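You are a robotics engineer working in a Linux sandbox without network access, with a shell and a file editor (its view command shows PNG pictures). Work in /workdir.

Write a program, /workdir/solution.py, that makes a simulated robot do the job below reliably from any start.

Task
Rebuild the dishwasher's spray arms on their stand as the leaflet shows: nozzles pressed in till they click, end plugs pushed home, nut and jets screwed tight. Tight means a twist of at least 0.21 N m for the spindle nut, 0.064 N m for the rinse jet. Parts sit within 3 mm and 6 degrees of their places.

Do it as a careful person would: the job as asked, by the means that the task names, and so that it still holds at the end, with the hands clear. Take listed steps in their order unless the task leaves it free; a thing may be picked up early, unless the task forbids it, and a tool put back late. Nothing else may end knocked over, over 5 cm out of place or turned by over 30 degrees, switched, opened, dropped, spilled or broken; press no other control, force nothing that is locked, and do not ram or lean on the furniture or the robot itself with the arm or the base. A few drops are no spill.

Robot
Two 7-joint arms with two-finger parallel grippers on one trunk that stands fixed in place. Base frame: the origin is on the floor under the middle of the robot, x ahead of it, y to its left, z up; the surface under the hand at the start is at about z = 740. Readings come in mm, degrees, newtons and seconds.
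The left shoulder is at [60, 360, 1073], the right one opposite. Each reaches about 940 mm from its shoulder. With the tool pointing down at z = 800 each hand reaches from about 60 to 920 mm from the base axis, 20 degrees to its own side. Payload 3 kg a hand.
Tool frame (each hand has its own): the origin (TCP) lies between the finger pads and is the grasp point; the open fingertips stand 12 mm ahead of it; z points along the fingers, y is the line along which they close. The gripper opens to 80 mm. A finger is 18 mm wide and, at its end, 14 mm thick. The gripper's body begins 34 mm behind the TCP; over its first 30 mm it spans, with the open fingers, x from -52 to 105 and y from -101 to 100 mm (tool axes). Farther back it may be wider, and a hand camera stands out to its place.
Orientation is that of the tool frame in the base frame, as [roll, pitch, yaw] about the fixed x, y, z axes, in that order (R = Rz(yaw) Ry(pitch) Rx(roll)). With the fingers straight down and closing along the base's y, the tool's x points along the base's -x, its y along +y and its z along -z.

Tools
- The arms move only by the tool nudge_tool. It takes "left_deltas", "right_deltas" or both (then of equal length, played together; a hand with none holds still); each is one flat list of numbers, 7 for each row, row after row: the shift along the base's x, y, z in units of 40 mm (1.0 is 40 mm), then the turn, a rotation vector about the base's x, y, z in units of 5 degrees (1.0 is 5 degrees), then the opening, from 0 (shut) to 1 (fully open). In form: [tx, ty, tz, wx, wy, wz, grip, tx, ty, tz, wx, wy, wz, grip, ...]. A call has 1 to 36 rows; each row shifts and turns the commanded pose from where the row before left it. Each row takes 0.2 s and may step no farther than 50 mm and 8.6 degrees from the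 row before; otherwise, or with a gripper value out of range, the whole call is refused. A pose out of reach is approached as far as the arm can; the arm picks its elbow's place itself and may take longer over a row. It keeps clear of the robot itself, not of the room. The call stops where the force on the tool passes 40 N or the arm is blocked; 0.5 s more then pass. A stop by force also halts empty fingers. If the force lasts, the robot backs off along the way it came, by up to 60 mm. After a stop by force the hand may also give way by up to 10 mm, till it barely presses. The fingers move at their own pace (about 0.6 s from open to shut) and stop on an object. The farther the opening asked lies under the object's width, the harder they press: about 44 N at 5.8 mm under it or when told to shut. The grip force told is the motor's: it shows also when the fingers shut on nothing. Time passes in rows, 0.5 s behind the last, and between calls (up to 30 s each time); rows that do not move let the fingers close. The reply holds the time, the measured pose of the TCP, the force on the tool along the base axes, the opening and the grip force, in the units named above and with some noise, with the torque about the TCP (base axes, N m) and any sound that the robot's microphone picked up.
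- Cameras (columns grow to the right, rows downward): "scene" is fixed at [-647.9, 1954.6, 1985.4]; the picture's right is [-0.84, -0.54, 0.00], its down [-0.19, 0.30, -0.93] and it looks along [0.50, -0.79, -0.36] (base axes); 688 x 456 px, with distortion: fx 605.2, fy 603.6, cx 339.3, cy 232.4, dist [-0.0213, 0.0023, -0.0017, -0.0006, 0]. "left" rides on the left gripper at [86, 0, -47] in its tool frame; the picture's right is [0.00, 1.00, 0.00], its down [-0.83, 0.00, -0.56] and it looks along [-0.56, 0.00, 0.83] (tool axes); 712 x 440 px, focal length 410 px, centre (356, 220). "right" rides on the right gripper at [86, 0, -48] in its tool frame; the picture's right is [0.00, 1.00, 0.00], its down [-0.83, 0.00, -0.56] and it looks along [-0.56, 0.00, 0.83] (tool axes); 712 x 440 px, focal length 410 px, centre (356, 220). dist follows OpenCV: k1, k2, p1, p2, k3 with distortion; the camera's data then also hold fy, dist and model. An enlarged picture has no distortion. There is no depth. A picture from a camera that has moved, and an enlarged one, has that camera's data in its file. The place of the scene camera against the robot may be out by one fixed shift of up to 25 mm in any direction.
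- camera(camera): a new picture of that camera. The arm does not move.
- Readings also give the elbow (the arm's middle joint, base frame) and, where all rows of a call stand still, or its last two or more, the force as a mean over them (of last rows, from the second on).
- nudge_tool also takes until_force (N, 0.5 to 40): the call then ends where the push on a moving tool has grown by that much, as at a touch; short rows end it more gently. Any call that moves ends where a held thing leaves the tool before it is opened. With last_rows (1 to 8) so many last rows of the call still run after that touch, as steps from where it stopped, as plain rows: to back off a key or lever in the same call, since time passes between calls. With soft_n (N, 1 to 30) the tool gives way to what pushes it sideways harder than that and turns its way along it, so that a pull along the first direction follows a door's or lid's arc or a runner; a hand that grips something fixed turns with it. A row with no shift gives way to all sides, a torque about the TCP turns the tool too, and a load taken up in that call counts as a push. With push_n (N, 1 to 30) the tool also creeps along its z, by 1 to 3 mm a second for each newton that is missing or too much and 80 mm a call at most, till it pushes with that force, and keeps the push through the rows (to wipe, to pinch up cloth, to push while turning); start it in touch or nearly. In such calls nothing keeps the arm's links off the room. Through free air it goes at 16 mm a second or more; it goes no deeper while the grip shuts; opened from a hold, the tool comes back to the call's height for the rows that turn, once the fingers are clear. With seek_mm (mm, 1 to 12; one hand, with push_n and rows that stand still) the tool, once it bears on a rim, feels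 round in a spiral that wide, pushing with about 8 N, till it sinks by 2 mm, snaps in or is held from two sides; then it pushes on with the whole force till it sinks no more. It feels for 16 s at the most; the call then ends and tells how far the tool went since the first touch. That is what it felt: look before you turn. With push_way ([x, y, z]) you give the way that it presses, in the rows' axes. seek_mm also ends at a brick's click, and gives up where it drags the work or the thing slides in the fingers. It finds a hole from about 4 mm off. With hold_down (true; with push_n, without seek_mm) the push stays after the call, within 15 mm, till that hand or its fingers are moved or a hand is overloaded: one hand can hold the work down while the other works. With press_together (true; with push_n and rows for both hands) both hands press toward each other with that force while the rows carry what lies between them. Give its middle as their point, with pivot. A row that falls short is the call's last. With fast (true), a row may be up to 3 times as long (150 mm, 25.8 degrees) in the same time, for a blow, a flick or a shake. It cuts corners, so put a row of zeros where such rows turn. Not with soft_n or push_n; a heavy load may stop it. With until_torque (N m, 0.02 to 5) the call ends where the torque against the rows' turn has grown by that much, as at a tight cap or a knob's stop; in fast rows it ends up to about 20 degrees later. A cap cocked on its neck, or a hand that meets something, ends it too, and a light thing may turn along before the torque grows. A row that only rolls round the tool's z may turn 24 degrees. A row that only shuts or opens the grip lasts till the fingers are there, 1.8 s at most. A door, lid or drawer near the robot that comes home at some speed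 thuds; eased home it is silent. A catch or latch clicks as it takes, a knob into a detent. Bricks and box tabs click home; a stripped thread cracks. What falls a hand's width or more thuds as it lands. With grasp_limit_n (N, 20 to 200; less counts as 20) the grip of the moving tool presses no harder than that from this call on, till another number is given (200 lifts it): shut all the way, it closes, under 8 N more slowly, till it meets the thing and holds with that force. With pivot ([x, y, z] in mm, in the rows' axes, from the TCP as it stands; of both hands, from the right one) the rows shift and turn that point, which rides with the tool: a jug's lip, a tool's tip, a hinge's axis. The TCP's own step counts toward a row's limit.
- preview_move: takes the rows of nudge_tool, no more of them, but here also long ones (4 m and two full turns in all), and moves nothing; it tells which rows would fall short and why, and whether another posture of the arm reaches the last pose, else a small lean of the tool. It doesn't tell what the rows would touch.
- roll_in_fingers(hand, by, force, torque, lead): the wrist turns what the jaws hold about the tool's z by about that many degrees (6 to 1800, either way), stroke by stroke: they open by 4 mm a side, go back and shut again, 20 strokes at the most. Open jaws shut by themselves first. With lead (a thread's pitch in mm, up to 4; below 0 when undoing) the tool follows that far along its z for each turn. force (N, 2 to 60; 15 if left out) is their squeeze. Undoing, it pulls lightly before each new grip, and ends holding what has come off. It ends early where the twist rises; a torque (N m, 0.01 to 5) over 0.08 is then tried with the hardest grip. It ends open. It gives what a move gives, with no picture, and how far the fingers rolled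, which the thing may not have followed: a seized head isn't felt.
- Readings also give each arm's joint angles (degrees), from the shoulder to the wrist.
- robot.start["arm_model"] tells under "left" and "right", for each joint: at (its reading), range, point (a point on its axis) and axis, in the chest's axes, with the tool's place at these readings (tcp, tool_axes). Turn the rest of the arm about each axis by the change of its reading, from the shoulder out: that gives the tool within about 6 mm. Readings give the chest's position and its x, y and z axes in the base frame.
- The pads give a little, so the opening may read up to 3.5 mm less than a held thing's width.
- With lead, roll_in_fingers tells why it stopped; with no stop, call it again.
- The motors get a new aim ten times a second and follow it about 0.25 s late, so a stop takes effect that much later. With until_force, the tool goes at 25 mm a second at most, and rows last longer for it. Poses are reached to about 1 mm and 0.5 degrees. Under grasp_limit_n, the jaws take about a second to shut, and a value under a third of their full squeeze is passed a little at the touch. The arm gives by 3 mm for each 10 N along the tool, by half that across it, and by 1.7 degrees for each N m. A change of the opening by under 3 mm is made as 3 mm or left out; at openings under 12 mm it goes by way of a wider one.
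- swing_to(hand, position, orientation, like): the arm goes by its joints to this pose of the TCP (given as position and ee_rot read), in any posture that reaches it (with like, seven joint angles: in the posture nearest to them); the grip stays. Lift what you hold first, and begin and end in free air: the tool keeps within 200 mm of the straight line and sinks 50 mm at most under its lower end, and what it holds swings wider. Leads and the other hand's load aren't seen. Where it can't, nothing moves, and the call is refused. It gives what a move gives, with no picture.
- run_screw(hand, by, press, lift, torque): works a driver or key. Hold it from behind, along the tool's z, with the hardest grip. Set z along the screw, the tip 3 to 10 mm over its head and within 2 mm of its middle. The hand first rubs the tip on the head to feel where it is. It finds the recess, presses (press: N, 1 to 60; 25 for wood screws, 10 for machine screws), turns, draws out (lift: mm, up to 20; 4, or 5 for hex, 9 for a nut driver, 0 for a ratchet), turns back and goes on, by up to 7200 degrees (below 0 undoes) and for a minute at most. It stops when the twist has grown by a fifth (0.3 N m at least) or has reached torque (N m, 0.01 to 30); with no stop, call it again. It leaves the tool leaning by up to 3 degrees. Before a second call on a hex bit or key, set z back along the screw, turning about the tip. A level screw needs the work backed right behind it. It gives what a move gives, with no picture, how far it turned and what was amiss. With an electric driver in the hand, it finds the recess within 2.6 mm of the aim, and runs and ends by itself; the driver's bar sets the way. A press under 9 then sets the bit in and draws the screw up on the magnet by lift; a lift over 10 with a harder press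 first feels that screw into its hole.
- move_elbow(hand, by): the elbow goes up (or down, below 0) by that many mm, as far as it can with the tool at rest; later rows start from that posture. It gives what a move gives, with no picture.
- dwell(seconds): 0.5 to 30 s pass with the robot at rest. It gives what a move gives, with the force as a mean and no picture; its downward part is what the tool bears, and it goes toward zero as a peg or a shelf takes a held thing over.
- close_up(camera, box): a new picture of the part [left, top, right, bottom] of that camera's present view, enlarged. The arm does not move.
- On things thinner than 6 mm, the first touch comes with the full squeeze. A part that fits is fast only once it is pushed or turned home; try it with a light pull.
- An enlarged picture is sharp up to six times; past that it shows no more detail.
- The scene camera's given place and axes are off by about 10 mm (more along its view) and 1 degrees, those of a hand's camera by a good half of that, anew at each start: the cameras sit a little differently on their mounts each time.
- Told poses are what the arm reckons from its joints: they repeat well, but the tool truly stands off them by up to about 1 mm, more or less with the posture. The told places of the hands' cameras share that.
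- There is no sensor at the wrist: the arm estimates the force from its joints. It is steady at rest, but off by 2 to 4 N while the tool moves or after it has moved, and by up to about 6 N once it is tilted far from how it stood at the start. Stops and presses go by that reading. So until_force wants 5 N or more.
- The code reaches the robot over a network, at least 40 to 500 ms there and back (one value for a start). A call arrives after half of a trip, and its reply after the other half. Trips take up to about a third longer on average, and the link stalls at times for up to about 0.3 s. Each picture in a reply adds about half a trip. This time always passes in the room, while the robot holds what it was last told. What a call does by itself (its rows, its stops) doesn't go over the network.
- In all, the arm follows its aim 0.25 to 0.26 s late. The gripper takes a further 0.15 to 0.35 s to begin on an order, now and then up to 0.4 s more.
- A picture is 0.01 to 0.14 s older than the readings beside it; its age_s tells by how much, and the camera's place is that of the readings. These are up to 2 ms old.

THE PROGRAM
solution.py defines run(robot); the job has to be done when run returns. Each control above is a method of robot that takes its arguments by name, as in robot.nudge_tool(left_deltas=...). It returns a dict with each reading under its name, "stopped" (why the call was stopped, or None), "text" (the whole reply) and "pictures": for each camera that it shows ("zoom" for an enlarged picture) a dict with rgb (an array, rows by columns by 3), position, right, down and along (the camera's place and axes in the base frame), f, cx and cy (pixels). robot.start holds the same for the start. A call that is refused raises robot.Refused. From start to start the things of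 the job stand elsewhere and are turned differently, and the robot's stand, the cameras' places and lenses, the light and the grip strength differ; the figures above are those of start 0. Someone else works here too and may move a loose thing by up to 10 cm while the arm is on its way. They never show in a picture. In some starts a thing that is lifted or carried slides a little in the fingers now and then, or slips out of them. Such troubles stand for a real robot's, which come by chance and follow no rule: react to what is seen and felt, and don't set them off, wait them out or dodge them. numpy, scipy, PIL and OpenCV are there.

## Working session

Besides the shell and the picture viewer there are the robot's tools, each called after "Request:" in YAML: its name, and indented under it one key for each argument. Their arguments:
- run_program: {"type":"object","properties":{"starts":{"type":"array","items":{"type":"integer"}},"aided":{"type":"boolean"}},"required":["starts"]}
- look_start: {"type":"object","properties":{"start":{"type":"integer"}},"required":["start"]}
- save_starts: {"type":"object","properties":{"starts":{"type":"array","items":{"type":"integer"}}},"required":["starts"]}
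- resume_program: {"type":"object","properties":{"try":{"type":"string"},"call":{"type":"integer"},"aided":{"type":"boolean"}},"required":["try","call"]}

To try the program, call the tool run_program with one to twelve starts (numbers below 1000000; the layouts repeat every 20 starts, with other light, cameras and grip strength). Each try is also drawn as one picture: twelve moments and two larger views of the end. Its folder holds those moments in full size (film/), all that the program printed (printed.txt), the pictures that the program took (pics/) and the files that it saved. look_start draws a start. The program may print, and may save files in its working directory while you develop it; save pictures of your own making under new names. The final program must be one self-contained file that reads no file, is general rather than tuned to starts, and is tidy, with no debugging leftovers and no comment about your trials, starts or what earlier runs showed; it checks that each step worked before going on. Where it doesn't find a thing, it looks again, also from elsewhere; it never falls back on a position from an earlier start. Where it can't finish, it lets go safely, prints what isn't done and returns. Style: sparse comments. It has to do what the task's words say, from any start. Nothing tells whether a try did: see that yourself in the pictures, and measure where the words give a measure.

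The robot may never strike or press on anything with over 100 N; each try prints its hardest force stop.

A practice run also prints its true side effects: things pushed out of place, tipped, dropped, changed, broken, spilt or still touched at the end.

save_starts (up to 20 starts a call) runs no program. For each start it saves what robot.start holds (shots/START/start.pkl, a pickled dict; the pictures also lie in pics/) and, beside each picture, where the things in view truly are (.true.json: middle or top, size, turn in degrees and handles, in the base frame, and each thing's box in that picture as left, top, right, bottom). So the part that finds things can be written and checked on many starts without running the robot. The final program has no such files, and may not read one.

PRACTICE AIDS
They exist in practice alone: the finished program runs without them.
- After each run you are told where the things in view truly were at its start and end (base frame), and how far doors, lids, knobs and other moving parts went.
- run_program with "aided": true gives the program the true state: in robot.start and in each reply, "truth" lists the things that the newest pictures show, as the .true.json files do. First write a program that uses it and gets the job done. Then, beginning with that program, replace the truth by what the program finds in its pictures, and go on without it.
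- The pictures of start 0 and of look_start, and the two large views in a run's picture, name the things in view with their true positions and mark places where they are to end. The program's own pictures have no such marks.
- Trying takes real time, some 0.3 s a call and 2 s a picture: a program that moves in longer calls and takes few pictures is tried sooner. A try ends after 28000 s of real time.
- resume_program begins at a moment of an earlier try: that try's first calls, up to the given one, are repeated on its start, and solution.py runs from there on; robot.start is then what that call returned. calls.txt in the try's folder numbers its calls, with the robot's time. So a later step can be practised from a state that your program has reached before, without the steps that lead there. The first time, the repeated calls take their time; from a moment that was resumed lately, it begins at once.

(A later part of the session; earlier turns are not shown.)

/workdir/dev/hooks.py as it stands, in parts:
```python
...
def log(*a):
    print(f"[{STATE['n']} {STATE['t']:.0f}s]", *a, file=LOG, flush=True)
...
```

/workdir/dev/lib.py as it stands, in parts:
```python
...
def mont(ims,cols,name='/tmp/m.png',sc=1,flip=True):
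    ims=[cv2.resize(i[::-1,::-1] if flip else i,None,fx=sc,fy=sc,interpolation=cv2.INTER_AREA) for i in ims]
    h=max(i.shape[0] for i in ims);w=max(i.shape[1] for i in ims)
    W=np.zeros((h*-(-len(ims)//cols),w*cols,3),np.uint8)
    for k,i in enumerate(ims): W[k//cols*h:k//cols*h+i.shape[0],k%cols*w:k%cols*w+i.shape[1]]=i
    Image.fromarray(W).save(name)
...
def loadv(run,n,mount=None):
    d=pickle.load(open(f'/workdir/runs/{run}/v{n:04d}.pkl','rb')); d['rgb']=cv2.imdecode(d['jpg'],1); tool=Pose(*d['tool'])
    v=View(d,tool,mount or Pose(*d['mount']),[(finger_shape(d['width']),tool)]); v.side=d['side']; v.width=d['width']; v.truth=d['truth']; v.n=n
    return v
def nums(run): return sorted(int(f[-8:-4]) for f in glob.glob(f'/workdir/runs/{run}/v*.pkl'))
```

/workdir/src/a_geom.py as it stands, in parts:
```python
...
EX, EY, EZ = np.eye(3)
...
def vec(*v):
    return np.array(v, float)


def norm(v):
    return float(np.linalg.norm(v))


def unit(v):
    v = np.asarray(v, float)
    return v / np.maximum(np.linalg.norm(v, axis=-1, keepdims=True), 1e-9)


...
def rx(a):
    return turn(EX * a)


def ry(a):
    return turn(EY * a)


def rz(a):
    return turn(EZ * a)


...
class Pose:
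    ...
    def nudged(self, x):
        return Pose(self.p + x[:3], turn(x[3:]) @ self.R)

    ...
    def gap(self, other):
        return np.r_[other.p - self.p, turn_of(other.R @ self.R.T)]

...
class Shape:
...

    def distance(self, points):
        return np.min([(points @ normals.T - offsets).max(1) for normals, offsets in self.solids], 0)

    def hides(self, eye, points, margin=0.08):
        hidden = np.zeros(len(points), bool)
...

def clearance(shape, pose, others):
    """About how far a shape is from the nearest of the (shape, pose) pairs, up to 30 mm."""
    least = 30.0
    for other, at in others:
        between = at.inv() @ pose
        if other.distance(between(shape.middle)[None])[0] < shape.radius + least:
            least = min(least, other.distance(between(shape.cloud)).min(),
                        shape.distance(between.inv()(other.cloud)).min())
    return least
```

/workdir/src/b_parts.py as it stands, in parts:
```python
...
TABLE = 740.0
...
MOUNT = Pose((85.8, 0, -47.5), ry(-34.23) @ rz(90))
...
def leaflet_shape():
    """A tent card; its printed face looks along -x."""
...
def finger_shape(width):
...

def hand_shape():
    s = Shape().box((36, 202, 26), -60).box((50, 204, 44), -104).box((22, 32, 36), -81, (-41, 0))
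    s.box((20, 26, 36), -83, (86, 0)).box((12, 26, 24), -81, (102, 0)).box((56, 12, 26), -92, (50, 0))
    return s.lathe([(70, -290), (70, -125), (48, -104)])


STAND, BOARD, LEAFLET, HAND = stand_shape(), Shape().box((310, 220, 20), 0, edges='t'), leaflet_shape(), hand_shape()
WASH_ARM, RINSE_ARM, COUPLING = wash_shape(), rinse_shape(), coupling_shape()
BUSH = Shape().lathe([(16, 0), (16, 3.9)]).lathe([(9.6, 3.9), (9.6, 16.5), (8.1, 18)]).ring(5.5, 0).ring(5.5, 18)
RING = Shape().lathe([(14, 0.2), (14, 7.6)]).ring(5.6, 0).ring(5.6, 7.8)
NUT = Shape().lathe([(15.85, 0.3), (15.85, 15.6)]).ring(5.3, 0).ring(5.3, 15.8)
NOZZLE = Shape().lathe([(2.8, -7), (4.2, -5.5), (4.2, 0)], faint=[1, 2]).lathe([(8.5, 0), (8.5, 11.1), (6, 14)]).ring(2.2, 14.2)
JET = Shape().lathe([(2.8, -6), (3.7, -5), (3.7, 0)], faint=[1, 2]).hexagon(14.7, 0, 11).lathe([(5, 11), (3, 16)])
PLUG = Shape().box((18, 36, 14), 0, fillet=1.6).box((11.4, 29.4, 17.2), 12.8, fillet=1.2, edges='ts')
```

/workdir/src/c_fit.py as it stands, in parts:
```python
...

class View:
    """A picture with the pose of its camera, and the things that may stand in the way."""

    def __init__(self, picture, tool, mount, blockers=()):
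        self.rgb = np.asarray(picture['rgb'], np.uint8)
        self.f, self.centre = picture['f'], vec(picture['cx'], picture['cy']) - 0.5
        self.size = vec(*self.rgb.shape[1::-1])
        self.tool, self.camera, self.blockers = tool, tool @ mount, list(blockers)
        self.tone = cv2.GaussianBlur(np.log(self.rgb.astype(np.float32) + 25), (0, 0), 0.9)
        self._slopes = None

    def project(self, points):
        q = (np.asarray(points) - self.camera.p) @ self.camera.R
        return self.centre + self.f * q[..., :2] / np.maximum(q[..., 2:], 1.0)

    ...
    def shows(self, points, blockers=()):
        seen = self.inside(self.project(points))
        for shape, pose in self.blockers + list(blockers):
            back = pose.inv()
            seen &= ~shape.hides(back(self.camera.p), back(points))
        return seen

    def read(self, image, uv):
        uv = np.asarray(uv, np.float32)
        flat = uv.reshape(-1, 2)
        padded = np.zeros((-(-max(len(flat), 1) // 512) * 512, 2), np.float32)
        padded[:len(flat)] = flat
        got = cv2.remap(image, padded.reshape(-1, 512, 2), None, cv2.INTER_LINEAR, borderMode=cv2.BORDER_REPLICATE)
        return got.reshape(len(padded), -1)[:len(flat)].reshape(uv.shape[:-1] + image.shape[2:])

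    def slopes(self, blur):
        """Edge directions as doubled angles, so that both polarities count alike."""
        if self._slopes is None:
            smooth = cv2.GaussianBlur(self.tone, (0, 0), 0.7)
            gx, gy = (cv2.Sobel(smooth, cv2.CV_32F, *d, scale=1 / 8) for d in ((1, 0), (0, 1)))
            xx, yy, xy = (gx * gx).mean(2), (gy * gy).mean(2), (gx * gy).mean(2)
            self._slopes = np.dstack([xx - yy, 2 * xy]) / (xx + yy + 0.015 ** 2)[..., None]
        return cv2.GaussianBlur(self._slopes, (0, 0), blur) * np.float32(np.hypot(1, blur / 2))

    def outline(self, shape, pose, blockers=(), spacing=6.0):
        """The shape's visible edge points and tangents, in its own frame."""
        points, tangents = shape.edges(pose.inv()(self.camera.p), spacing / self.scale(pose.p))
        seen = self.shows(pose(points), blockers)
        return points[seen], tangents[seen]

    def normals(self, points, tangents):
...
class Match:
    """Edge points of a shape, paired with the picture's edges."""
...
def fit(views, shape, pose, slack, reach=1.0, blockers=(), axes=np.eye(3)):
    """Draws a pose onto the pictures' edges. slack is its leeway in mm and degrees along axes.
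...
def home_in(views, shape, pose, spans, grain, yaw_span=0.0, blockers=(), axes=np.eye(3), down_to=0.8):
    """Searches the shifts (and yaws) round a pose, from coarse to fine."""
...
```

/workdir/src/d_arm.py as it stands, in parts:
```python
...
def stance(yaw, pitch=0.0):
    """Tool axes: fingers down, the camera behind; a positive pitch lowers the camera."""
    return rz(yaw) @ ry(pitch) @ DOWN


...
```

View /tmp/m.png

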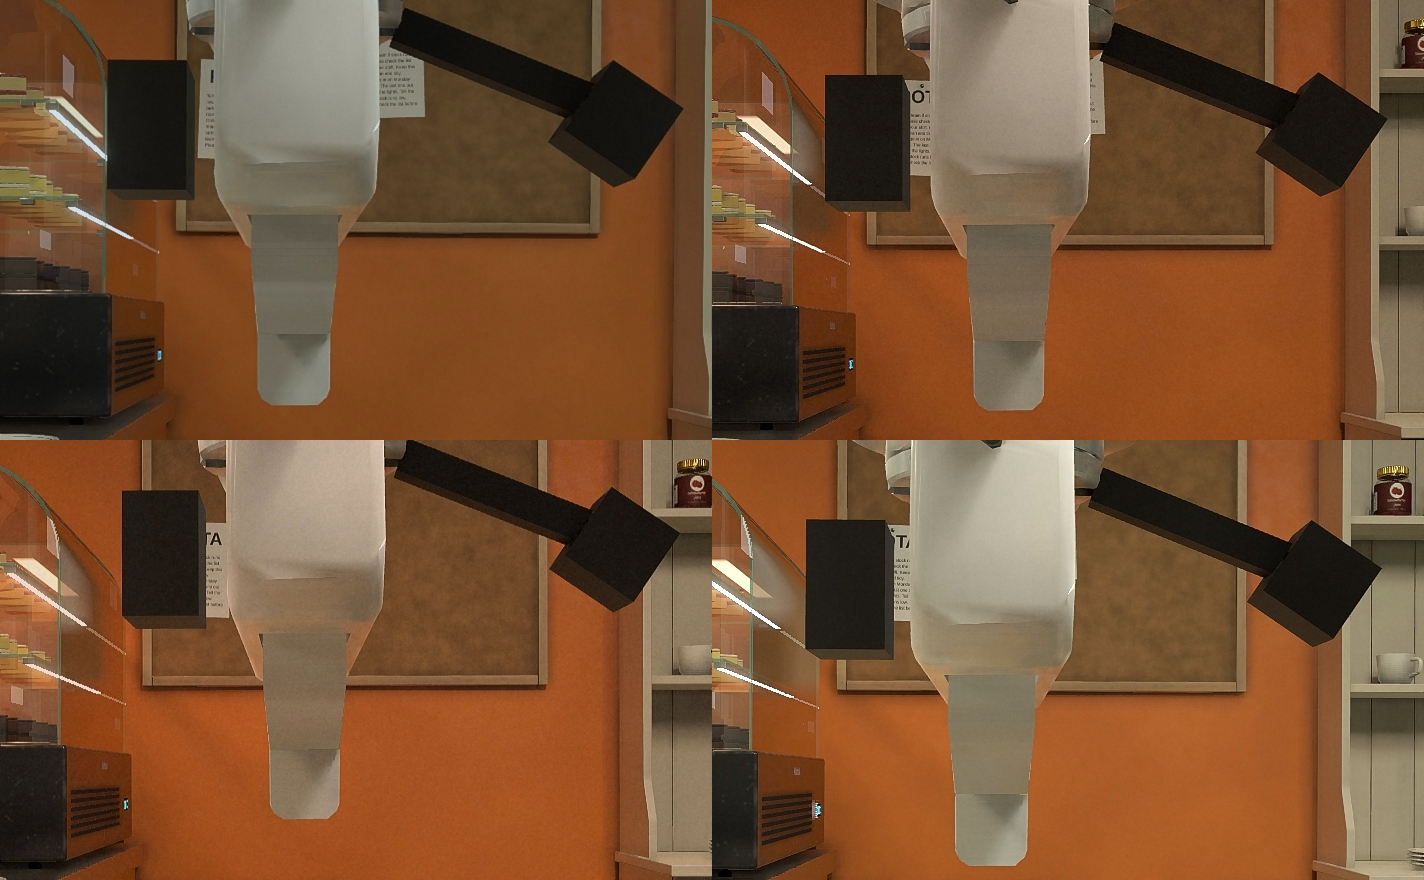

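```bash
cd /workdir && cat > dev/t6.py <<'E'
exec(open('/workdir/dev/lib.py').read())
def tr(v,name): return [t for t in v.truth if t['name']==name]
def bundle(views, poses, fingers=0., zs=.7):
    matches = [Match(v, STAND, p, 1.5) for v, p in zip(views, poses)]
    stand = Pose((*poses[0].p[:2], TABLE), rz(poses[0].yaw))
    def misses(x):
        for v in views: v.camera = v.tool @ MOUNT.nudged(x[:6])
        return np.concatenate([m.misses(stand.nudged(x[6:])) * m.weight*.3 for m in matches]+[x/vec(30,30,30,3,3,3,99,99,zs,.3,.3,99)])
    r = least_squares(misses, np.zeros(12), loss='soft_l1', f_scale=.2); x=r.x; misses(x)
    return MOUNT.nudged(x[:6]), stand.nudged(x[6:]), x
out={}
for st in (0,2,3,5,7,8,10,13,14,16):
    run=f'006_start{st}'; ns=nums(run)
    for h,nn in (('right',ns[4:8]),('left',ns[12:16])):
        t0=time.time()
        vs=[loadv(run,n,MOUNT) for n in nn]; ps_=[];qs=[]
        for v in vs:
            t=tr(v,'spray arm stand')[0]; P=Pose((*t['centre'][:2],740),rz(t['yaw']))
            p=home_in([v],STAND,P,(24,24,24),4,1.5)
            p,q=fit([v],STAND,p,[3,3,3,1,1,1],1.5); ps_.append(p); qs.append(q)
        M,S,x=bundle(vs,ps_,zs=99)
        per=np.array([S.gap(fit([v],STAND,S,[3,3,3,0,0,0],1)[0])[:3] for v in vs])
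        # fingers
        F=finger_shape(79.9); 
        for v in vs: v.blockers=[]
        fv=[]
        for v in vs:
            v.camera=M; fv.append(v)
        fp,fq=fit(fv,F,Pose(),[2,2,2,0,0,0],1.0)
        print(st,h,'q',np.array(qs),'M',x[:6],'S',S.p-[*t['centre'][:2],740],x[9:11],'per',np.abs(per).max(0),'fing',fp.p,round(fq,2),round(time.time()-t0,1))
        out[st,h]=(M.p,M.R)
pickle.dump(out,open('/workdir/dev/mounts006.pkl','wb'))
E
python3 dev/t6.py
```

```text
0 right q [0.67 0.67 0.71 0.68] M [ 1.66  0.63 -8.21 -0.02 -0.39 -0.32] S [-0.41  0.42 -1.3 ] [-0.11 -0.  ] per [0.13 0.35 0.5 ] fing [0.73 0.34 0.68] 0.78 1.0
0 left q [0.7  0.79 0.74 0.73] M [-2.45  0.76  2.09 -0.1  -0.03 -0.17] S [-0.27  0.12 -0.69] [ 0.03 -0.03] per [0.09 0.21 0.34] fing [ 0.85 -0.12  0.74] 0.86 0.9
2 right q [0.74 0.71 0.81 0.82] M [11.5   3.88 -8.75 -0.12  0.06  0.28] S [-0.17 -0.31  0.17] [-0.01 -0.06] per [0.12 0.34 0.33] fing [ 0.89 -0.52 -0.41] 0.85 0.9
2 left q [0.74 0.79 0.75 0.77] M [ 4.4   0.42  4.25 -0.62 -0.16  0.09] S [-0.72  0.49  0.42] [ 0.06 -0.02] per [0.16 0.15 0.45] fing [ 1.1  -0.01 -0.  ] 0.87 0.9
3 right q [0.71 0.78 0.68 0.76] M [-8.74 -5.62 14.91 -0.09 -0.13 -0.85] S [ 0.23  0.39 -0.94] [-0.12  0.04] per [0.18 0.29 0.31] fing [0.86 0.19 0.  ] 0.88 1.0
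3 left q [0.76 0.76 0.76 0.79] M [-8.17  0.09  8.29 -0.04  0.26 -0.33] S [ 0.18  0.05 -0.51] [-0.06  0.04] per [0.1  0.11 0.08] fing [ 0.75 -0.01 -0.  ] 0.88 1.0
5 right q [0.71 0.72 0.72 0.71] M [ 2.37 -2.91 -6.1  -0.13 -0.19 -0.57] S [ 0.32 -0.05 -0.12] [-0.14  0.02] per [0.19 0.15 0.4 ] fing [ 0.65 -0.09 -0.64] 0.78 1.0
5 left q [0.76 0.76 0.75 0.75] M [-8.65 -0.97  6.16  0.49 -0.17 -0.26] S [ 0.06 -0.34 -0.31] [-0.02  0.01] per [0.09 0.16 0.09] fing [ 0.89 -0.08  0.15] 0.85 1.0
7 right q [0.7  0.71 0.75 0.74] M [-4.95  1.15 10.03 -0.22 -0.15  0.5 ] S [-1.18 -0.45 -0.78] [-0.04  0.09] per [0.17 0.09 0.26] fing [ 1.28  0.23 -0.  ] 0.82 0.9
7 left q [0.72 0.8  0.73 0.77] M [ 0.08 -4.66 -6.92  0.77 -0.17 -0.65] S [-0.38 -0.73  0.4 ] [-0.04  0.08] per [0.15 0.18 0.41] fing [ 0.61 -0.1  -0.75] 0.83 0.9
8 right q [0.72 0.77 0.79 0.77] M [ 4.31 -3.29 -3.26  0.11  0.   -0.95] S [ 1.08 -0.34  0.43] [-0.06 -0.07] per [0.46 0.91 0.37] fing [ 0.32 -0.86 -1.04] 0.76 0.9
8 left q [0.74 0.76 0.71 0.77] M [-7.67  1.38 -0.73  0.02 -0.05  0.28] S [-1.48 -0.32 -1.21] [0.21 0.08] per [0.24 0.52 0.38] fing [ 0.8   0.09 -0.32] 0.86 0.9
10 right q [0.76 0.77 0.73 0.78] M [ -3.75 -15.8    7.09  -0.19   0.4    0.04] S [ 0.18  0.67 -0.53] [-0.03  0.02] per [0.04 0.1  0.06] fing [ 0.89 -0.27  0.  ] 0.9 1.0
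10 left q [0.76 0.74 0.74 0.82] M [ 4.01 -0.67 -0.1  -0.43  0.01 -0.45] S [ 0.28 -0.08 -0.33] [-0.08  0.01] per [0.16 0.18 0.2 ] fing [ 0.63 -0.14 -0.  ] 0.86 1.0
13 right q [0.75 0.75 0.82 0.81] M [ 2.52 -2.29  2.7   0.59  0.23  0.32] S [-1.26 -0.67 -0.62] [-0.1   0.02] per [0.1  0.15 0.42] fing [1.06 0.24 0.  ] 0.86 0.9
13 left q [0.73 0.77 0.71 0.73] M [ 1.48 -1.96 -7.77 -0.22 -0.18  0.79] S [-0.27 -0.62  0.73] [ 0.03 -0.01] per [0.08 0.19 0.16] fing [ 0.65  0.09 -0.68] 0.8 0.9
14 right q [0.72 0.72 0.73 0.72] M [-3.24  1.28  3.25  0.04 -0.06  0.04] S [-0.22  0.03 -0.4 ] [ 0.06 -0.12] per [0.16 0.12 0.3 ] fing [0.9 0.3 0.2] 0.82 0.9
14 left q [0.74 0.78 0.75 0.74] M [ -0.4   -0.19 -10.49   0.3    0.19  -0.37] S [ 0.7  -0.27 -0.17] [-0.08  0.03] per [0.71 0.33 0.3 ] fing [ 0.81 -0.52  0.49] 0.83 1.0
16 right q [0.73 0.76 0.77 0.69] M [ 4.64  6.31 -5.81  0.18  0.18  0.46] S [ 0.52  0.45 -0.18] [-0.02 -0.02] per [0.14 0.1  0.15] fing [ 0.8   0.34 -0.37] 0.83 1.0
16 left q [0.79 0.78 0.79 0.83] M [-0.55 -3.85 -8.21  0.13  0.17  0.36] S [ 0.23  0.26 -0.58] [-0.03 -0.  ] per [0.12 0.2  0.27] fing [ 0.94 -0.21  0.24] 0.82 1.0
```

```bash
cd /workdir && ls runs/003_start0/pics runs/004_start0/pics | grep png | tr '\n' ' '; python3 - <<'E'
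import glob,cv2,numpy as np
exec(open('/workdir/dev/lib.py').read())
fs=sorted(glob.glob('runs/004_start0/pics/*.png'))[3:]
mont([cv2.imread(f)[:,:,::-1] for f in fs[:20]],5,sc=.45)
E
```

```text
000_left.png 000_right.png 000_scene.png 003_right.png 004_zoom.png 005_zoom.png 008_right.png 011_zoom.png 012_zoom.png 013_zoom.png 015_zoom.png 016_zoom.png 017_zoom.png 018_zoom.png 022_zoom.png 023_zoom.png 024_zoom.png 027_zoom.png 031_zoom.png 032_zoom.png 034_left.png 037_zoom.png 041_right.png 043_right.png 000_left.png 000_right.png 000_scene.png 050_right.png 051_zoom.png 053_right.png 054_zoom.png 056_zoom.png 060_right.png 061_zoom.png 064_zoom.png 
```

View /tmp/m.png

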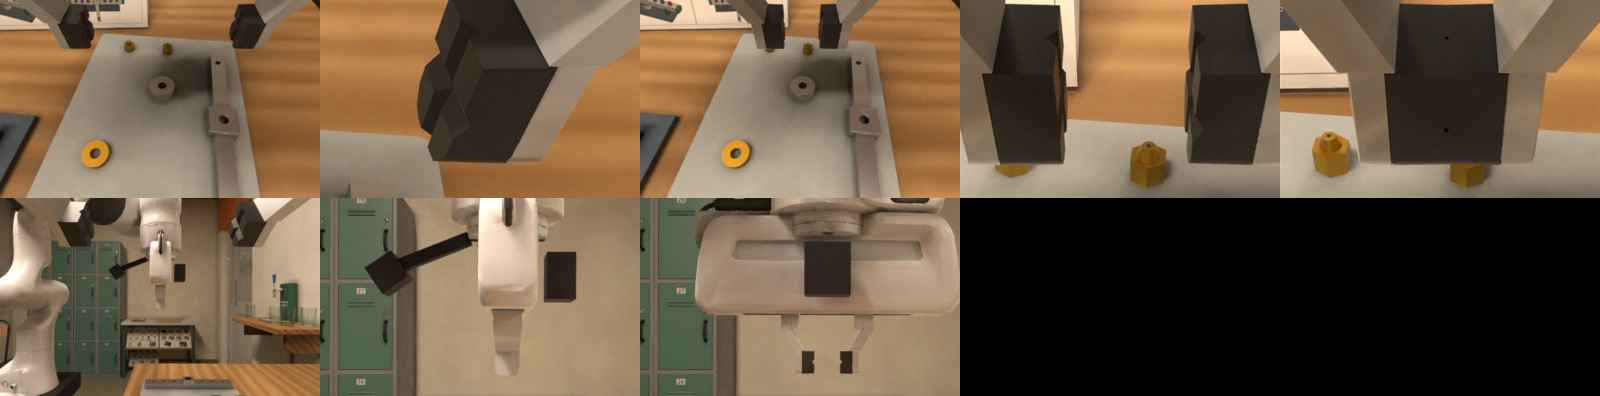

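```bash
cd /workdir && cat > /tmp/a.py <<'E'
exec(open('/workdir/dev/lib.py').read())
M=pickle.load(open('/workdir/dev/mounts006.pkl','rb'))
from collections import defaultdict
D=defaultdict(list); ims=[]
for st in (0,2,3,5,7,8,10,13,14,16):
    run=f'006_start{st}'; ns=nums(run)
    for h,nn in (('right',ns[0:4]),('left',ns[8:12])):
        for n in (nn[0],nn[3]):
            v=loadv(run,n,Pose(*M[st,h]))
            if n==nn[0]: ims.append(v.rgb)
            def col(P):
                P=np.array(P,float); ok=v.shows(P)
                return np.median(v.read(v.rgb,v.project(P[ok])),0) if ok.all() else None
            for t in v.truth:
                c=np.array(t['centre']); R=rz(t['yaw']); nm=t['name']; top=t['foot_top_z'][1]
                if 'stand' in nm: P=[R@[x,y,0]+[*c[:2],750] for x in(-70,-50,50,70) for y in(-40,40)]
                elif 'wash arm' in nm: P=[R@[x,y,0]+[*c[:2],778] for x in(-100,-65,65,100) for y in(-10,10)]
                elif 'rinse arm' in nm: P=[R@[0,x,0]+[*c[:2],772] for x in(-70,-50,50,70)]
                elif 'nozzle' in nm or 'jet' in nm or 'plug' in nm: P=[c+[x,y,3] for x in(-3,3) for y in(-3,3)]
                elif 'coupling' in nm: P=[R@[x,y,0]+[*c[:2],top] for x in(-7,7) for y in(-7,7)]
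                else: P=[rz(a)@[7 if 'bush' in nm else 10,0,0]+[*c[:2],top] for a in range(0,360,60)]
                k=col(P)
                if k is not None: D[nm].append(k)
                if 'nut' in nm:
                    k=col([rz(a)@[35,0,0]+[*c[:2],760] for a in range(0,360,60)])
                    if k is not None: D['board'].append(k)
                if 'wash arm' in nm:
                    k=col([R@[x,0,0]+[c[0],c[1]-35,760] for x in (-100,-60,60,100)])
                    if k is not None: D['board'].append(k)
            D['table'].append(np.median(v.rgb.reshape(-1,3),0))
for k,a in D.items():
    a=np.array(a)+8.; l=np.log(a); f=np.c_[l[:,0]-l[:,1],l[:,2]-l[:,1],l.mean(1)]
    print(f'{k:18s}',len(a),np.median(a-8,0),'rg,bg,L',np.median(f,0),'min',f.min(0),'max',f.max(0))
mont(ims,5,sc=.5)
E
python3 /tmp/a.py
```

```text
bearing bush       21 [235.5 229.  198. ] rg,bg,L [ 0.04 -0.13  5.43] min [-0.02 -0.18  5.19] max [ 0.11 -0.07  5.55]
square coupling    20 [71.75 66.75 58.75] rg,bg,L [ 0.03 -0.11  4.31] min [ 0.01 -0.14  3.94] max [ 0.13 -0.06  4.6 ]
steel rinse arm    14 [119.   106.75  90.75] rg,bg,L [ 0.09 -0.15  4.72] min [ 0.03 -0.19  4.54] max [ 0.14 -0.1   5.25]
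thrust ring        22 [230.75 175.5   44.25] rg,bg,L [ 0.27 -1.26  4.89] min [ 0.2  -1.43  4.65] max [ 0.35 -0.72  5.1 ]
spindle nut        16 [117.75 106.25  90.25] rg,bg,L [ 0.09 -0.15  4.72] min [ 0.03 -0.18  4.58] max [ 0.19 -0.1   5.2 ]
board              24 [158.5  153.   137.25] rg,bg,L [ 0.   -0.12  5.05] min [-0.05 -0.16  4.66] max [ 0.08 -0.08  5.19]
rinse jet          13 [99.5 71.5 20. ] rg,bg,L [ 0.3  -0.98  4.13] min [ 0.18 -1.21  3.94] max [ 0.37 -0.91  4.32]
grey draining board 3 [151.  153.  138.5] rg,bg,L [-0.01 -0.09  5.05] min [-0.01 -0.13  5.  ] max [ 0.07 -0.09  5.19]
table              40 [148.  116.   74.5] rg,bg,L [ 0.21 -0.41  4.75] min [ 0.08 -0.5   4.62] max [ 0.31 -0.27  4.99]
spray arm stand    15 [84.5 95.5 94. ] rg,bg,L [-0.09 -0.01  4.6 ] min [-0.13 -0.06  4.39] max [-0.01  0.04  4.94]
arm end plug       24 [47.25 86.25 49.5 ] rg,bg,L [-0.54 -0.51  4.2 ] min [-0.66 -0.56  3.75] max [-0.33 -0.41  4.66]
blue wash nozzle   88 [ 54.5  82.5 132.5] rg,bg,L [-0.38  0.45  4.53] min [-0.53  0.23  4.09] max [-0.17  0.56  4.9 ]
red wash nozzle    43 [162.5  51.5  39. ] rg,bg,L [ 1.04 -0.23  4.37] min [ 0.37 -0.37  3.94] max [ 1.22 -0.08  5.  ]
steel wash arm     6 [132.25 127.5  109.25] rg,bg,L [ 0.05 -0.13  4.88] min [-0.   -0.15  4.69] max [ 0.09 -0.07  5.15]
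grey nozzle board  5 [142.5 137.5 119.5] rg,bg,L [ 0.   -0.11  4.94] min [-0.07 -0.13  4.7 ] max [ 0.04 -0.09  5.17]
```

View /tmp/m.png

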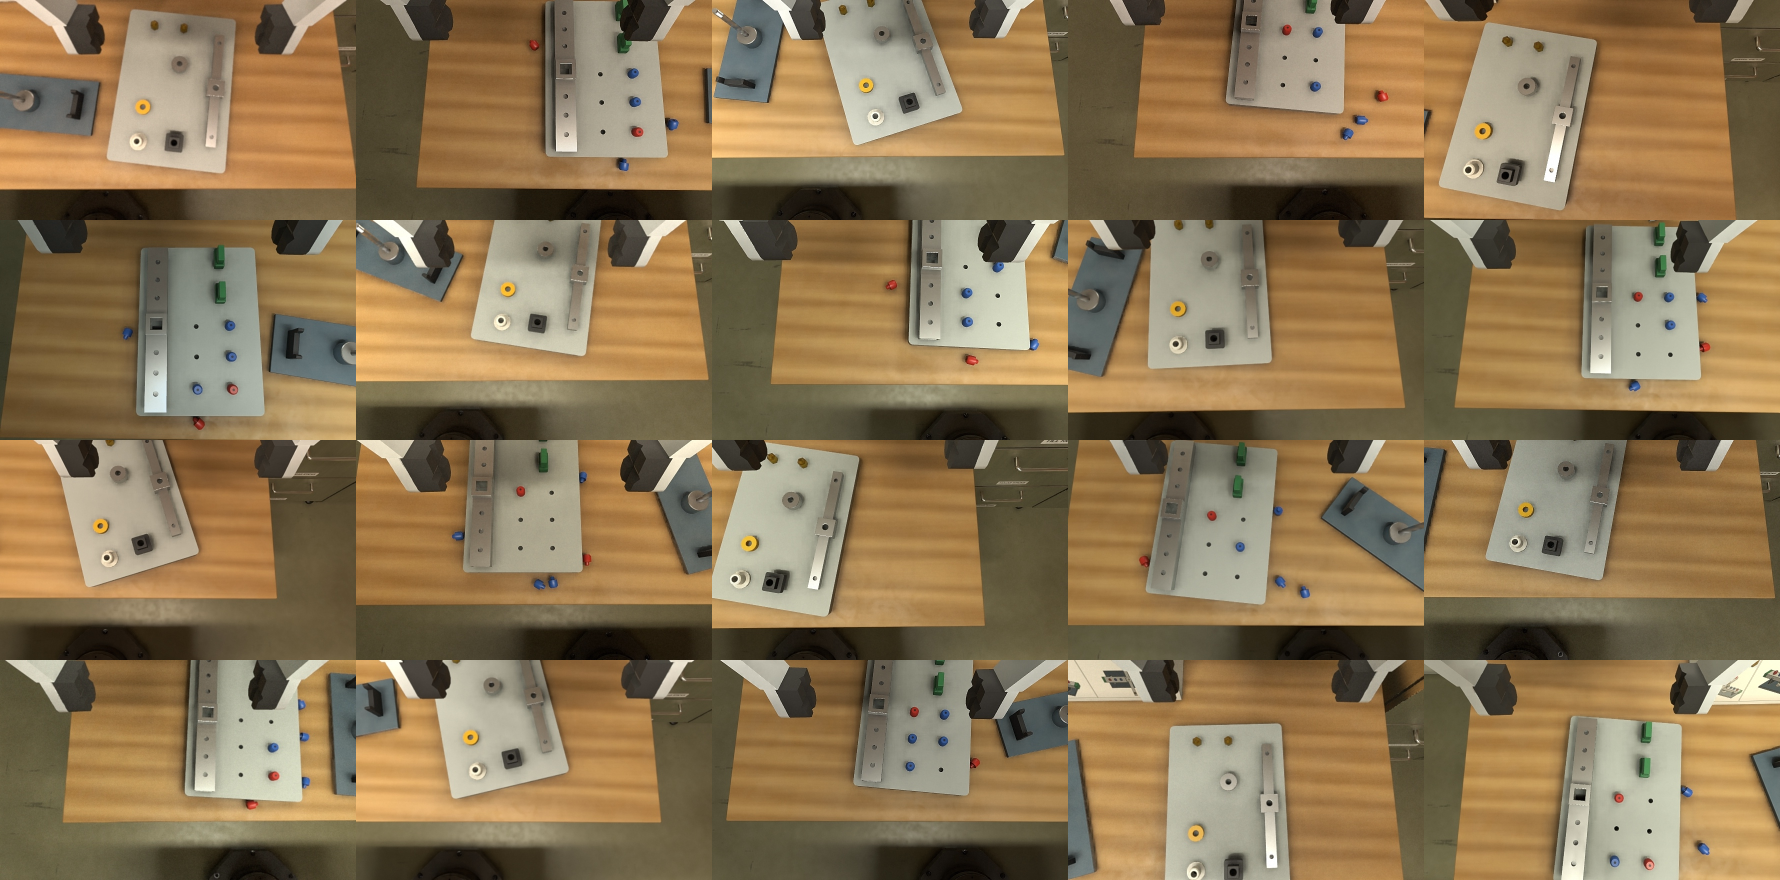

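```bash
cd /workdir && python3 - <<'E'
import re
p='src/a_geom.py'; s=open(p).read()
s=s[:s.index('def clearance')].rstrip()+'\n'
s=s.replace('''    def distance(self, points):
        return np.min([(points @ normals.T - offsets).max(1) for normals, offsets in self.solids], 0)

''','''    def heights(self, pose, xy):
        """The top of the placed shape over each (x, y); minus infinity beside it."""
        top = np.full(len(xy), -np.inf)
        for normals, offsets in self.solids:
            n = normals @ pose.R.T
            rise = np.where(np.abs(n[:, 2]) < 1e-6, 1e-6, n[:, 2])
            z = (offsets + n @ pose.p - xy @ n[:, :2].T) / rise
            upper, lower = z[:, rise > 0].min(1), z[:, rise < 0].max(1)
            top = np.where(upper > lower, np.maximum(top, upper), top)
        return top

''')
open(p,'w').write(s)
p='src/d_arm.py'; s=open(p).read()
s=s.replace('a positive pitch lowers the camera','a positive pitch raises the camera')
open(p,'w').write(s)
p='src/b_parts.py'; s=open(p).read()
a=s.index('def hand_shape'); b=s.index('STAND, BOARD')
s=s[:a]+'''def skin(size, at, step):
    """Points on a block's faces."""
    points = np.stack(np.meshgrid(*[np.linspace(-s / 2, s / 2, 2 + int(s / step)) for s in size]), -1).reshape(-1, 3)
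    return points[(np.abs(points) > vec(*size) / 2 - 0.01).any(1)] + at


def finger_points(width):
    rim = [(0, 12), (3, 12), (5.5, 12), (7.9, 11), (9, 8.5), (9, 5), (9, 1), (9, -5), (9.5, -12), (10, -20), (10.5, -28)]
    return np.array([(i * x, j * (width / 2 + y), z) for x, z in rim for i in (-1, 1) for j in (-1, 1)
                     for y in np.linspace(0, min(26, 18.5 - 0.375 * z), 5)])


def hand_points():
    wrist = [rz(a) @ vec(r, 0, z) for a in range(0, 360, 12) for r, z in
             ((48, -104), (60, -115), (70, -125), (70, -145), (70, -170), (70, -210), (70, -290))]
    return np.vstack([skin((37, 202, 26), (0, 0, -47), 7), skin((50, 204, 36), (0, 0, -86), 13),
                      skin((22, 32, 36), (-41, 0, -63), 7), skin((20, 26, 36), (86, 0, -65), 7),
                      skin((12, 26, 24), (102, 0, -69), 7), skin((30, 12, 22), (64, 0, -80), 7),
                      skin((26, 12, 14), (36, 0, -85), 7), wrist])


'''+s[b:].replace(", leaflet_shape(), hand_shape()",", leaflet_shape(), hand_points()")
s+='''

# Colours as log red/green, log blue/green and log brightness: their means, then their spreads.
COLOURS = {name: (vec(*c[:3]), vec(*c[3:])) for name, c in dict(
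    board=(0.01, -0.12, 5.0, 0.1, 0.12, 0.6), slate=(-0.09, -0.01, 4.5, 0.08, 0.09, 0.6),
    steel=(0.08, -0.14, 4.8, 0.13, 0.16, 0.9), white=(0.05, -0.15, 5.35, 0.12, 0.16, 0.45),
    paper=(0.08, -0.2, 5.1, 0.12, 0.14, 0.5), black=(0.05, -0.11, 3.9, 0.14, 0.16, 0.55),
    yellow=(0.28, -1.3, 4.8, 0.16, 0.35, 0.5), brass=(0.3, -1.05, 4.1, 0.15, 0.25, 0.55),
    green=(-0.54, -0.5, 4.1, 0.28, 0.25, 0.9), blue=(-0.4, 0.45, 4.4, 0.28, 0.28, 0.9),
    red=(1.1, -0.22, 4.2, 0.42, 0.25, 0.9)).items()}


class Grip:
    """Where the pads may take a part: the closing axis, the width, and the patch (middle, half sizes) between them."""

    def __init__(self, axis, width, middle, half):
        self.frame = Pose(middle, {'x': rz(90), 'y': np.eye(3), 'z': rx(90)}[axis])
        self.width, self.half = width, half


class Kind:
    """A sort of thing. It looks alike in `order` turns about its z, and rests as in `rests` (the usual ways first)."""

    def __init__(self, name, shape, colour, order, rests=(np.eye(3),), grips=(), stem=0.0):
        self.name, self.shape, self.colour, self.order, self.grips, self.stem = name, shape, colour, order, grips, stem
        self.rests = [Pose((0, 0, -(shape.cloud @ R[2]).min()), R) for R in rests]
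        if stem:
            self.rests.insert(0, Pose())
        self.turns = [rz(360 * k / order) for k in range(order)]
        self.core = np.vstack([h.mean(0) + s * (h - h.mean(0)) for h in shape.hulls for s in (0.5, 0.75)])


UPRIGHT, ON_SIDE, UPSIDE_DOWN = np.eye(3), ry(90), rx(180)
NOZZLE_GRIPS = [Grip('y', 17, (0, 0, 5.5), (0, 5.5)), Grip('z', 21.2, (0, 0, 3.6), (2.5, 2.5))]
KINDS = dict(
    stand=Kind('stand', STAND, 'slate', 2),
    board=Kind('board', BOARD, 'board', 2),
    bush=Kind('bearing bush', BUSH, 'white', 24, [UPRIGHT, ry(117), UPSIDE_DOWN],
              [Grip('y', 19.2, (0, 0, 10.2), (0, 6.3)), Grip('y', 32, (0, 0, 2), (0, 2))]),
    wash=Kind('wash arm', WASH_ARM, 'steel', 2, [UPRIGHT, rx(90)],
              [Grip('y', 36, (x, 0, 9), (9, 8)) for x in (0, 33)] + [Grip('z', 18, (30, 0, 9), (9, 16))]),
    blue=Kind('blue nozzle', NOZZLE, 'blue', 24, [ON_SIDE, UPSIDE_DOWN], NOZZLE_GRIPS, stem=7),
    red=Kind('red nozzle', NOZZLE, 'red', 24, [ON_SIDE, UPSIDE_DOWN], NOZZLE_GRIPS, stem=7),
    plug=Kind('end plug', PLUG, 'green', 2, [UPRIGHT, ON_SIDE, rx(90)],
              [Grip('y', 36, (0, 0, 7), (7.5, 5.5)), Grip('x', 18, (0, 0, 7), (16, 5.5))]),
    coupling=Kind('square coupling', COUPLING, 'black', 4, [UPRIGHT, ON_SIDE, ry(59)],
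                  [Grip('y', 19.7, (0, 0, 25), (9, 4.5)), Grip('y', 32, (0, 0, 15), (15, 4.5))]),
    rinse=Kind('rinse arm', RINSE_ARM, 'steel', 2, [UPRIGHT, rx(90), UPSIDE_DOWN],
               [Grip('y', 31.8, (0, 0, 8), (14, 7.5)), Grip('z', 16, (0, 0, 8), (14, 14))]),
    ring=Kind('thrust ring', RING, 'yellow', 24, [UPRIGHT, ON_SIDE], [Grip('y', 28, (0, 0, 4), (0, 3.8))]),
    nut=Kind('spindle nut', NUT, 'steel', 24, [UPRIGHT, ON_SIDE], [Grip('y', 31.7, (0, 0, 8), (0, 7.6))]),
    jet=Kind('rinse jet', JET, 'brass', 6, [ON_SIDE],
             [Grip('x', 14.7, (0, 0, 5.5), (4, 5.5)), Grip('y', 17, (0, 0, 5.5), (0, 5.5))], stem=6))
'''
open(p,'w').write(s)
p='src/c_fit.py'; s=open(p).read()
s=s.replace('''        self._slopes = None

''','''        self._slopes, self._likeness = None, {}

''',1)
s=s.replace('''        """Edge directions as doubled angles, so that both polarities count alike."""
        if self._slopes is None:
            smooth = cv2.GaussianBlur(self.tone, (0, 0), 0.7)
            gx, gy = (cv2.Sobel(smooth, cv2.CV_32F, *d, scale=1 / 8) for d in ((1, 0), (0, 1)))
            xx, yy, xy = (gx * gx).mean(2), (gy * gy).mean(2), (gx * gy).mean(2)
            self._slopes = np.dstack([xx - yy, 2 * xy]) / (xx + yy + 0.015 ** 2)[..., None]
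        return cv2.GaussianBlur(self._slopes, (0, 0), blur) * np.float32(np.hypot(1, blur / 2))
''','''        if self._slopes is None:
            self._slopes = edge_field(self.tone)
        return cv2.GaussianBlur(self._slopes, (0, 0), blur) * np.float32(np.hypot(1, blur / 2))

    def likeness(self, colour):
        """How well each pixel has that colour, from 0 to 1."""
        if colour not in self._likeness:
            r, g, b = cv2.split(np.log(cv2.GaussianBlur(self.rgb.astype(np.float32), (0, 0), 0.8) + 8))
            mean, spread = COLOURS[colour]
            off = (np.dstack([r - g, b - g, (r + g + b) / 3]) - mean) / spread
            self._likeness[colour] = (1 / (1 + (np.sum(off ** 2, 2) / 2) ** 2)).astype(np.float32)
        return self._likeness[colour]
''')
s=s.replace('''class View:''','''def edge_field(tone):
    """Edge directions as doubled angles, so that both polarities count alike."""
    smooth = cv2.GaussianBlur(tone, (0, 0), 0.7)
    gx, gy = (cv2.Sobel(smooth, cv2.CV_32F, *d, scale=1 / 8) for d in ((1, 0), (0, 1)))
    xx, yy, xy = (gx * gx).mean(2), (gy * gy).mean(2), (gx * gy).mean(2)
    return np.dstack([xx - yy, 2 * xy]) / (xx + yy + 0.015 ** 2)[..., None]


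class View:''')
s+='''

def tint(views, kind, pose, blockers=()):
    """How well the placed thing shows its colour, from 0 to 1."""
    points, values = pose(kind.core), []
    for view in views:
        values += list(view.read(view.likeness(kind.colour), view.project(points[view.shows(points, blockers)])))
    return float(np.sum(values) / max(len(values), 8))


class Overhead:
    """Pictures laid on a level plane, where a thing's outline from above can be searched for everywhere."""

    def __init__(self, views, colour, z, step, region):
        self.xs, self.ys = (np.arange(low, high, step) for low, high in zip(*region))
        self.step = step
        points = np.dstack([*np.meshgrid(self.xs, self.ys), np.full((len(self.ys), len(self.xs)), z)])
        total, weights = 0.0, 1e-3
        for view in views:
            uv, coarse = view.project(points), points[::4, ::4]
            seen = view.shows(coarse.reshape(-1, 3)).reshape(coarse.shape[:2]).astype(np.float32)
            seen = cv2.erode(seen, np.ones((3, 3))).repeat(4, 0).repeat(4, 1)[:len(self.ys), :len(self.xs)]
            weight = (seen * unit(view.camera.p - points)[..., 2] ** 10).astype(np.float32)[..., None]
            edges = edge_field(view.read(cv2.GaussianBlur(view.tone, (0, 0), 0.3 * step), uv))
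            total, weights = total + weight * np.dstack([edges, view.read(view.likeness(colour), uv)]), weights + weight
        self.fields = cv2.split(total / weights)

    def score(self, shape, R):
        half = int((shape.radius + norm(shape.middle)) / self.step) + 5
        size, pose = 2 * half + 1, Pose(R=R)
        points, tangents = shape.edges(R.T @ EZ * 1e4, self.step)
        points, (tx, ty, _) = pose(points), (tangents @ R.T).T
        cells = tuple(np.round(points[:, 1::-1] / self.step).astype(int).T + half)
        stamps = np.zeros((3, size, size), np.float32)
        np.add.at(stamps[0], cells, (ty * ty - tx * tx) / len(points))
        np.add.at(stamps[1], cells, -2 * tx * ty / len(points))
        for hull in shape.hulls:
            cv2.fillConvexPoly(stamps[2], cv2.convexHull(np.round(pose(hull)[:, :2] / self.step + half).astype(np.int32)), 1)
        around = cv2.dilate(stamps[2], np.ones((9, 9))) - cv2.dilate(stamps[2], np.ones((3, 3)))
        stamps[2] = 0.8 * stamps[2] / stamps[2].sum() - 0.3 * around / around.sum()
        return sum(cv2.filter2D(field, -1, cv2.GaussianBlur(stamp, (0, 0), 0.6), borderType=cv2.BORDER_CONSTANT)
                   for field, stamp in zip(self.fields, stamps))


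def guesses(views, kind, rest, floor, region, count):
    """The likeliest places of a thing that rests that way on that height."""
    shape, step = kind.shape, float(np.clip(kind.shape.radius / 30, 1.5, 4))
    tops = np.array([rest(h)[:, 2].max() for h in shape.hulls])
    largest = np.argmax([np.ptp(rest(h)[:, :2], axis=0).prod() for h in shape.hulls])
    plane = Overhead(views, kind.colour, floor + tops[largest] - 2 * (shape.radius < 30), step, region)
    period = 360 / kind.order if abs(rest.R[2, 2]) > 0.99 else 360
    yaws = np.linspace(0, period, int(np.ceil(np.radians(period) * shape.radius / (3 * step))), endpoint=False)
    best, best_yaw = np.full(plane.fields[0].shape, -9.0), np.zeros(plane.fields[0].shape)
    for yaw in yaws:
        score = plane.score(shape, rz(yaw) @ rest.R)
        best_yaw[score > best] = yaw
        best = np.maximum(best, score)
    found = []
    for _ in range(count):
        j, i = np.unravel_index(best.argmax(), best.shape)
        found.append((best[j, i], Pose((plane.xs[i], plane.ys[j], floor), rz(best_yaw[j, i])) @ rest))
        cv2.circle(best, (int(i), int(j)), int(0.7 * shape.radius / step), -9, -1)
    return found
'''
open(p,'w').write(s)
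E
cat > dev/t7.py <<'E'
exec(open('/workdir/dev/lib.py').read())
M=pickle.load(open('/workdir/dev/mounts006.pkl','rb'))
NM=dict(stand='spray arm stand',bush='bearing bush',wash='steel wash arm',blue='blue wash nozzle',red='red wash nozzle',plug='arm end plug',coupling='square coupling',rinse='steel rinse arm',ring='thrust ring',nut='spindle nut',jet='rinse jet',board='grey')
REG=((200,-650),(950,650))
def survey(st,cal=True):
    run=f'006_start{st}'; ns=nums(run)
    vs=[loadv(run,n,Pose(*M[st,h]) if cal else MOUNT) for h,nn in (('right',ns[0:4]),('left',ns[8:12])) for n in nn]
    T={}
    for v in vs:
        for t in v.truth: T[t['name'],tuple(t['centre'])]=t
    return vs,list(T.values())
if __name__=='__main__':
  for st in map(int,sys.argv[1:]):
    vs,T=survey(st); print('== start',st)
    for key,ri,floor in (('stand',0,740),('board',0,740),('bush',0,760),('wash',0,760),('blue',0,760),('blue',1,740),('red',0,760),('red',1,740),('plug',0,760),('coupling',0,760),('rinse',0,760),('ring',0,760),('nut',0,760),('jet',0,760)):
        k=KINDS[key]; t0=time.time()
        tt=[t for t in T if NM[key] in t['name']]
        G=guesses(vs,k,k.rests[ri],floor,REG,len(tt)+2); t1=time.time()-t0
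        out=[]
        for s,p in G:
            near=[v for v in vs if v.shows(p(k.shape.middle)[None])[0]]
            bl=[(BOARD,Pose((*p.p[:2],740)))] if floor>750 else []
            p2=home_in(near,k.shape,p,(4,4,0),2,2 if k.shape.radius>50 else 20 if ri or k.order<24 else 0,bl); p2,q=fit(near,k.shape,p2,[2,2,.5,0,0,5],1.5,bl)
            d=min([norm(p2(k.shape.middle)[:2]-t['centre'][:2]) for t in tt]+[999])
            out.append(f"{'*' if d<12 else ' '}{s:.2f}/{q:.2f}/{tint(near,k,p2,bl):.2f}"+(f"({d:.0f})" if d<12 else ''))
        print(f'{key:8s}{ri} {len(tt)} {t1:.1f}s',*out)
E
python3 dev/t7.py 0 3 10
```

```text
== start 0
stand   0 1 0.7s *1.10/0.66/0.36(1)  0.48/0.21/0.32  0.40/0.19/0.32
board   0 2 0.7s *1.58/0.74/0.84(1) *1.57/0.78/0.83(1)  0.76/0.29/0.29  0.70/0.57/0.01
bush    0 1 0.8s *0.92/0.49/0.83(1)  0.88/0.30/0.97  0.85/0.20/0.29
wash    0 1 0.5s *1.11/0.71/0.95(1)  1.02/0.19/0.99  0.89/0.20/0.90
blue    0 4 0.8s *1.33/0.56/0.97(1) *1.27/0.55/0.97(1) *0.98/0.29/0.48(1) *0.82/0.26/0.45(7)  0.76/0.32/0.01  0.75/0.34/0.01
blue    1 4 1.4s *0.80/0.32/0.60(2) *0.79/0.42/0.60(3) *0.79/0.28/0.61(5) *0.77/0.25/0.42(7) *0.77/0.32/0.57(6) *0.76/0.54/0.79(1)
red     0 2 0.8s *1.30/0.55/0.96(1) *0.94/0.33/0.58(10)  0.80/0.32/0.05  0.79/0.34/0.05
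red     1 2 1.5s *0.77/0.24/0.59(4) *0.77/0.42/0.57(3) *0.76/0.45/0.60(5) *0.76/0.25/0.58(4)
plug    0 2 1.5s *1.03/0.62/0.96(1) *0.97/0.67/0.96(1) *0.53/0.45/0.88(5)  0.49/0.47/0.04
coupling0 1 1.1s *1.05/0.57/0.83(1)  0.86/0.39/0.78  0.84/0.42/0.73
rinse   0 1 0.4s  1.01/0.28/0.50  1.00/0.32/0.69 *0.96/0.52/0.98(1)
ring    0 1 0.8s *1.43/0.55/0.91(1)  0.79/0.26/0.09  0.77/0.21/0.10
nut     0 1 0.7s *1.11/0.51/0.93(1)  1.04/0.40/0.95  1.01/0.40/0.85
jet     0 2 0.9s *0.92/0.44/0.72(1) *0.91/0.40/0.78(1)  0.68/0.32/0.34  0.50/0.35/0.01
== start 3
stand   0 1 0.7s *1.25/0.70/0.55(1)  0.63/0.26/0.71  0.61/0.16/0.67
board   0 1 0.7s  1.56/0.88/0.90 *1.55/0.82/0.78(1)  0.73/0.42/0.78
bush    0 1 0.9s *0.96/0.59/0.74(1)  0.81/0.25/0.26  0.80/0.28/0.50
wash    0 1 0.5s *0.98/0.66/0.83(1)  0.95/0.20/0.97  0.85/0.22/0.81
blue    0 4 0.8s *1.27/0.69/0.98(2) *1.27/0.63/0.98(1) *1.23/0.64/0.89(1) *1.19/0.34/0.96(8)  0.69/0.48/0.00  0.68/0.27/0.01
blue    1 4 1.4s *0.87/0.59/0.88(3) *0.81/0.32/0.64(4) *0.79/0.38/0.67(3) *0.78/0.29/0.65(10) *0.77/0.35/0.65(3) *0.73/0.33/0.63(6)
red     0 2 0.7s *1.01/0.64/0.71(1) *0.92/0.34/0.49(6)  0.73/0.64/0.01  0.71/0.48/0.03
red     1 2 1.4s *0.77/0.52/0.79(2) *0.74/0.45/0.61(3) *0.70/0.47/0.71(2) *0.62/0.24/0.52(5)
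plug    0 2 1.5s *1.13/0.63/0.97(2) *1.11/0.64/0.96(1)  0.51/0.40/0.08  0.49/0.49/0.08
coupling0 1 1.1s *1.10/0.77/0.77(1)  0.87/0.43/0.72  0.73/0.36/0.76
rinse   0 1 0.4s  0.98/0.37/0.81  0.97/0.29/0.90  0.95/0.31/0.96
ring    0 1 0.7s *1.44/0.65/0.84(1)  0.79/0.21/0.13  0.79/0.27/0.12
nut     0 1 0.7s *1.20/0.63/0.97(1)  1.12/0.46/0.92  0.97/0.31/0.91
jet     0 1 0.8s *0.97/0.46/0.83(0)  0.97/0.47/0.86  0.72/0.28/0.32
== start 10
stand   0 1 0.6s *1.27/0.58/0.56(1)  0.57/0.16/0.40  0.49/0.17/0.49
board   0 0 0.6s  1.63/0.68/0.93  1.53/0.76/0.92
bush    0 1 0.8s *0.99/0.56/0.79(0)  0.85/0.26/0.18  0.84/0.23/0.22
wash    0 1 0.5s *1.10/0.63/0.98(1)  0.96/0.22/0.96  0.88/0.13/0.92
blue    0 4 0.7s *1.39/0.59/0.99(1) *0.92/0.31/0.57(5) *0.87/0.39/0.60(2)  0.79/0.52/0.00 *0.71/0.27/0.44(6)  0.68/0.32/0.02
blue    1 4 1.4s *0.79/0.29/0.45(5) *0.79/0.35/0.63(4) *0.79/0.61/0.83(0) *0.77/0.59/0.84(0) *0.77/0.41/0.78(1) *0.77/0.42/0.69(2)
red     0 2 0.7s *1.41/0.52/0.98(0) *1.11/0.40/0.92(8)  0.80/0.59/0.01  0.69/0.32/0.04
red     1 2 1.4s *0.85/0.48/0.60(2) *0.84/0.38/0.54(8) *0.82/0.36/0.62(6) *0.81/0.35/0.57(5)
plug    0 2 1.4s *1.16/0.59/0.98(2) *1.07/0.63/0.98(1)  0.58/0.46/0.08  0.58/0.44/0.08
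coupling0 1 1.0s *1.24/0.61/0.87(1)  0.81/0.37/0.69  0.75/0.31/0.58
rinse   0 1 0.4s  0.95/0.33/0.93 *0.94/0.57/0.97(1)  0.94/0.27/0.91
ring    0 1 0.7s *1.36/0.57/0.82(0)  0.80/0.26/0.14  0.77/0.25/0.17
nut     0 1 0.7s *1.17/0.51/0.98(1)  1.13/0.47/0.93  0.99/0.35/0.77
jet     0 2 0.8s *0.96/0.49/0.79(1) *0.89/0.46/0.76(1)  0.64/0.33/0.28  0.48/0.36/0.00
```

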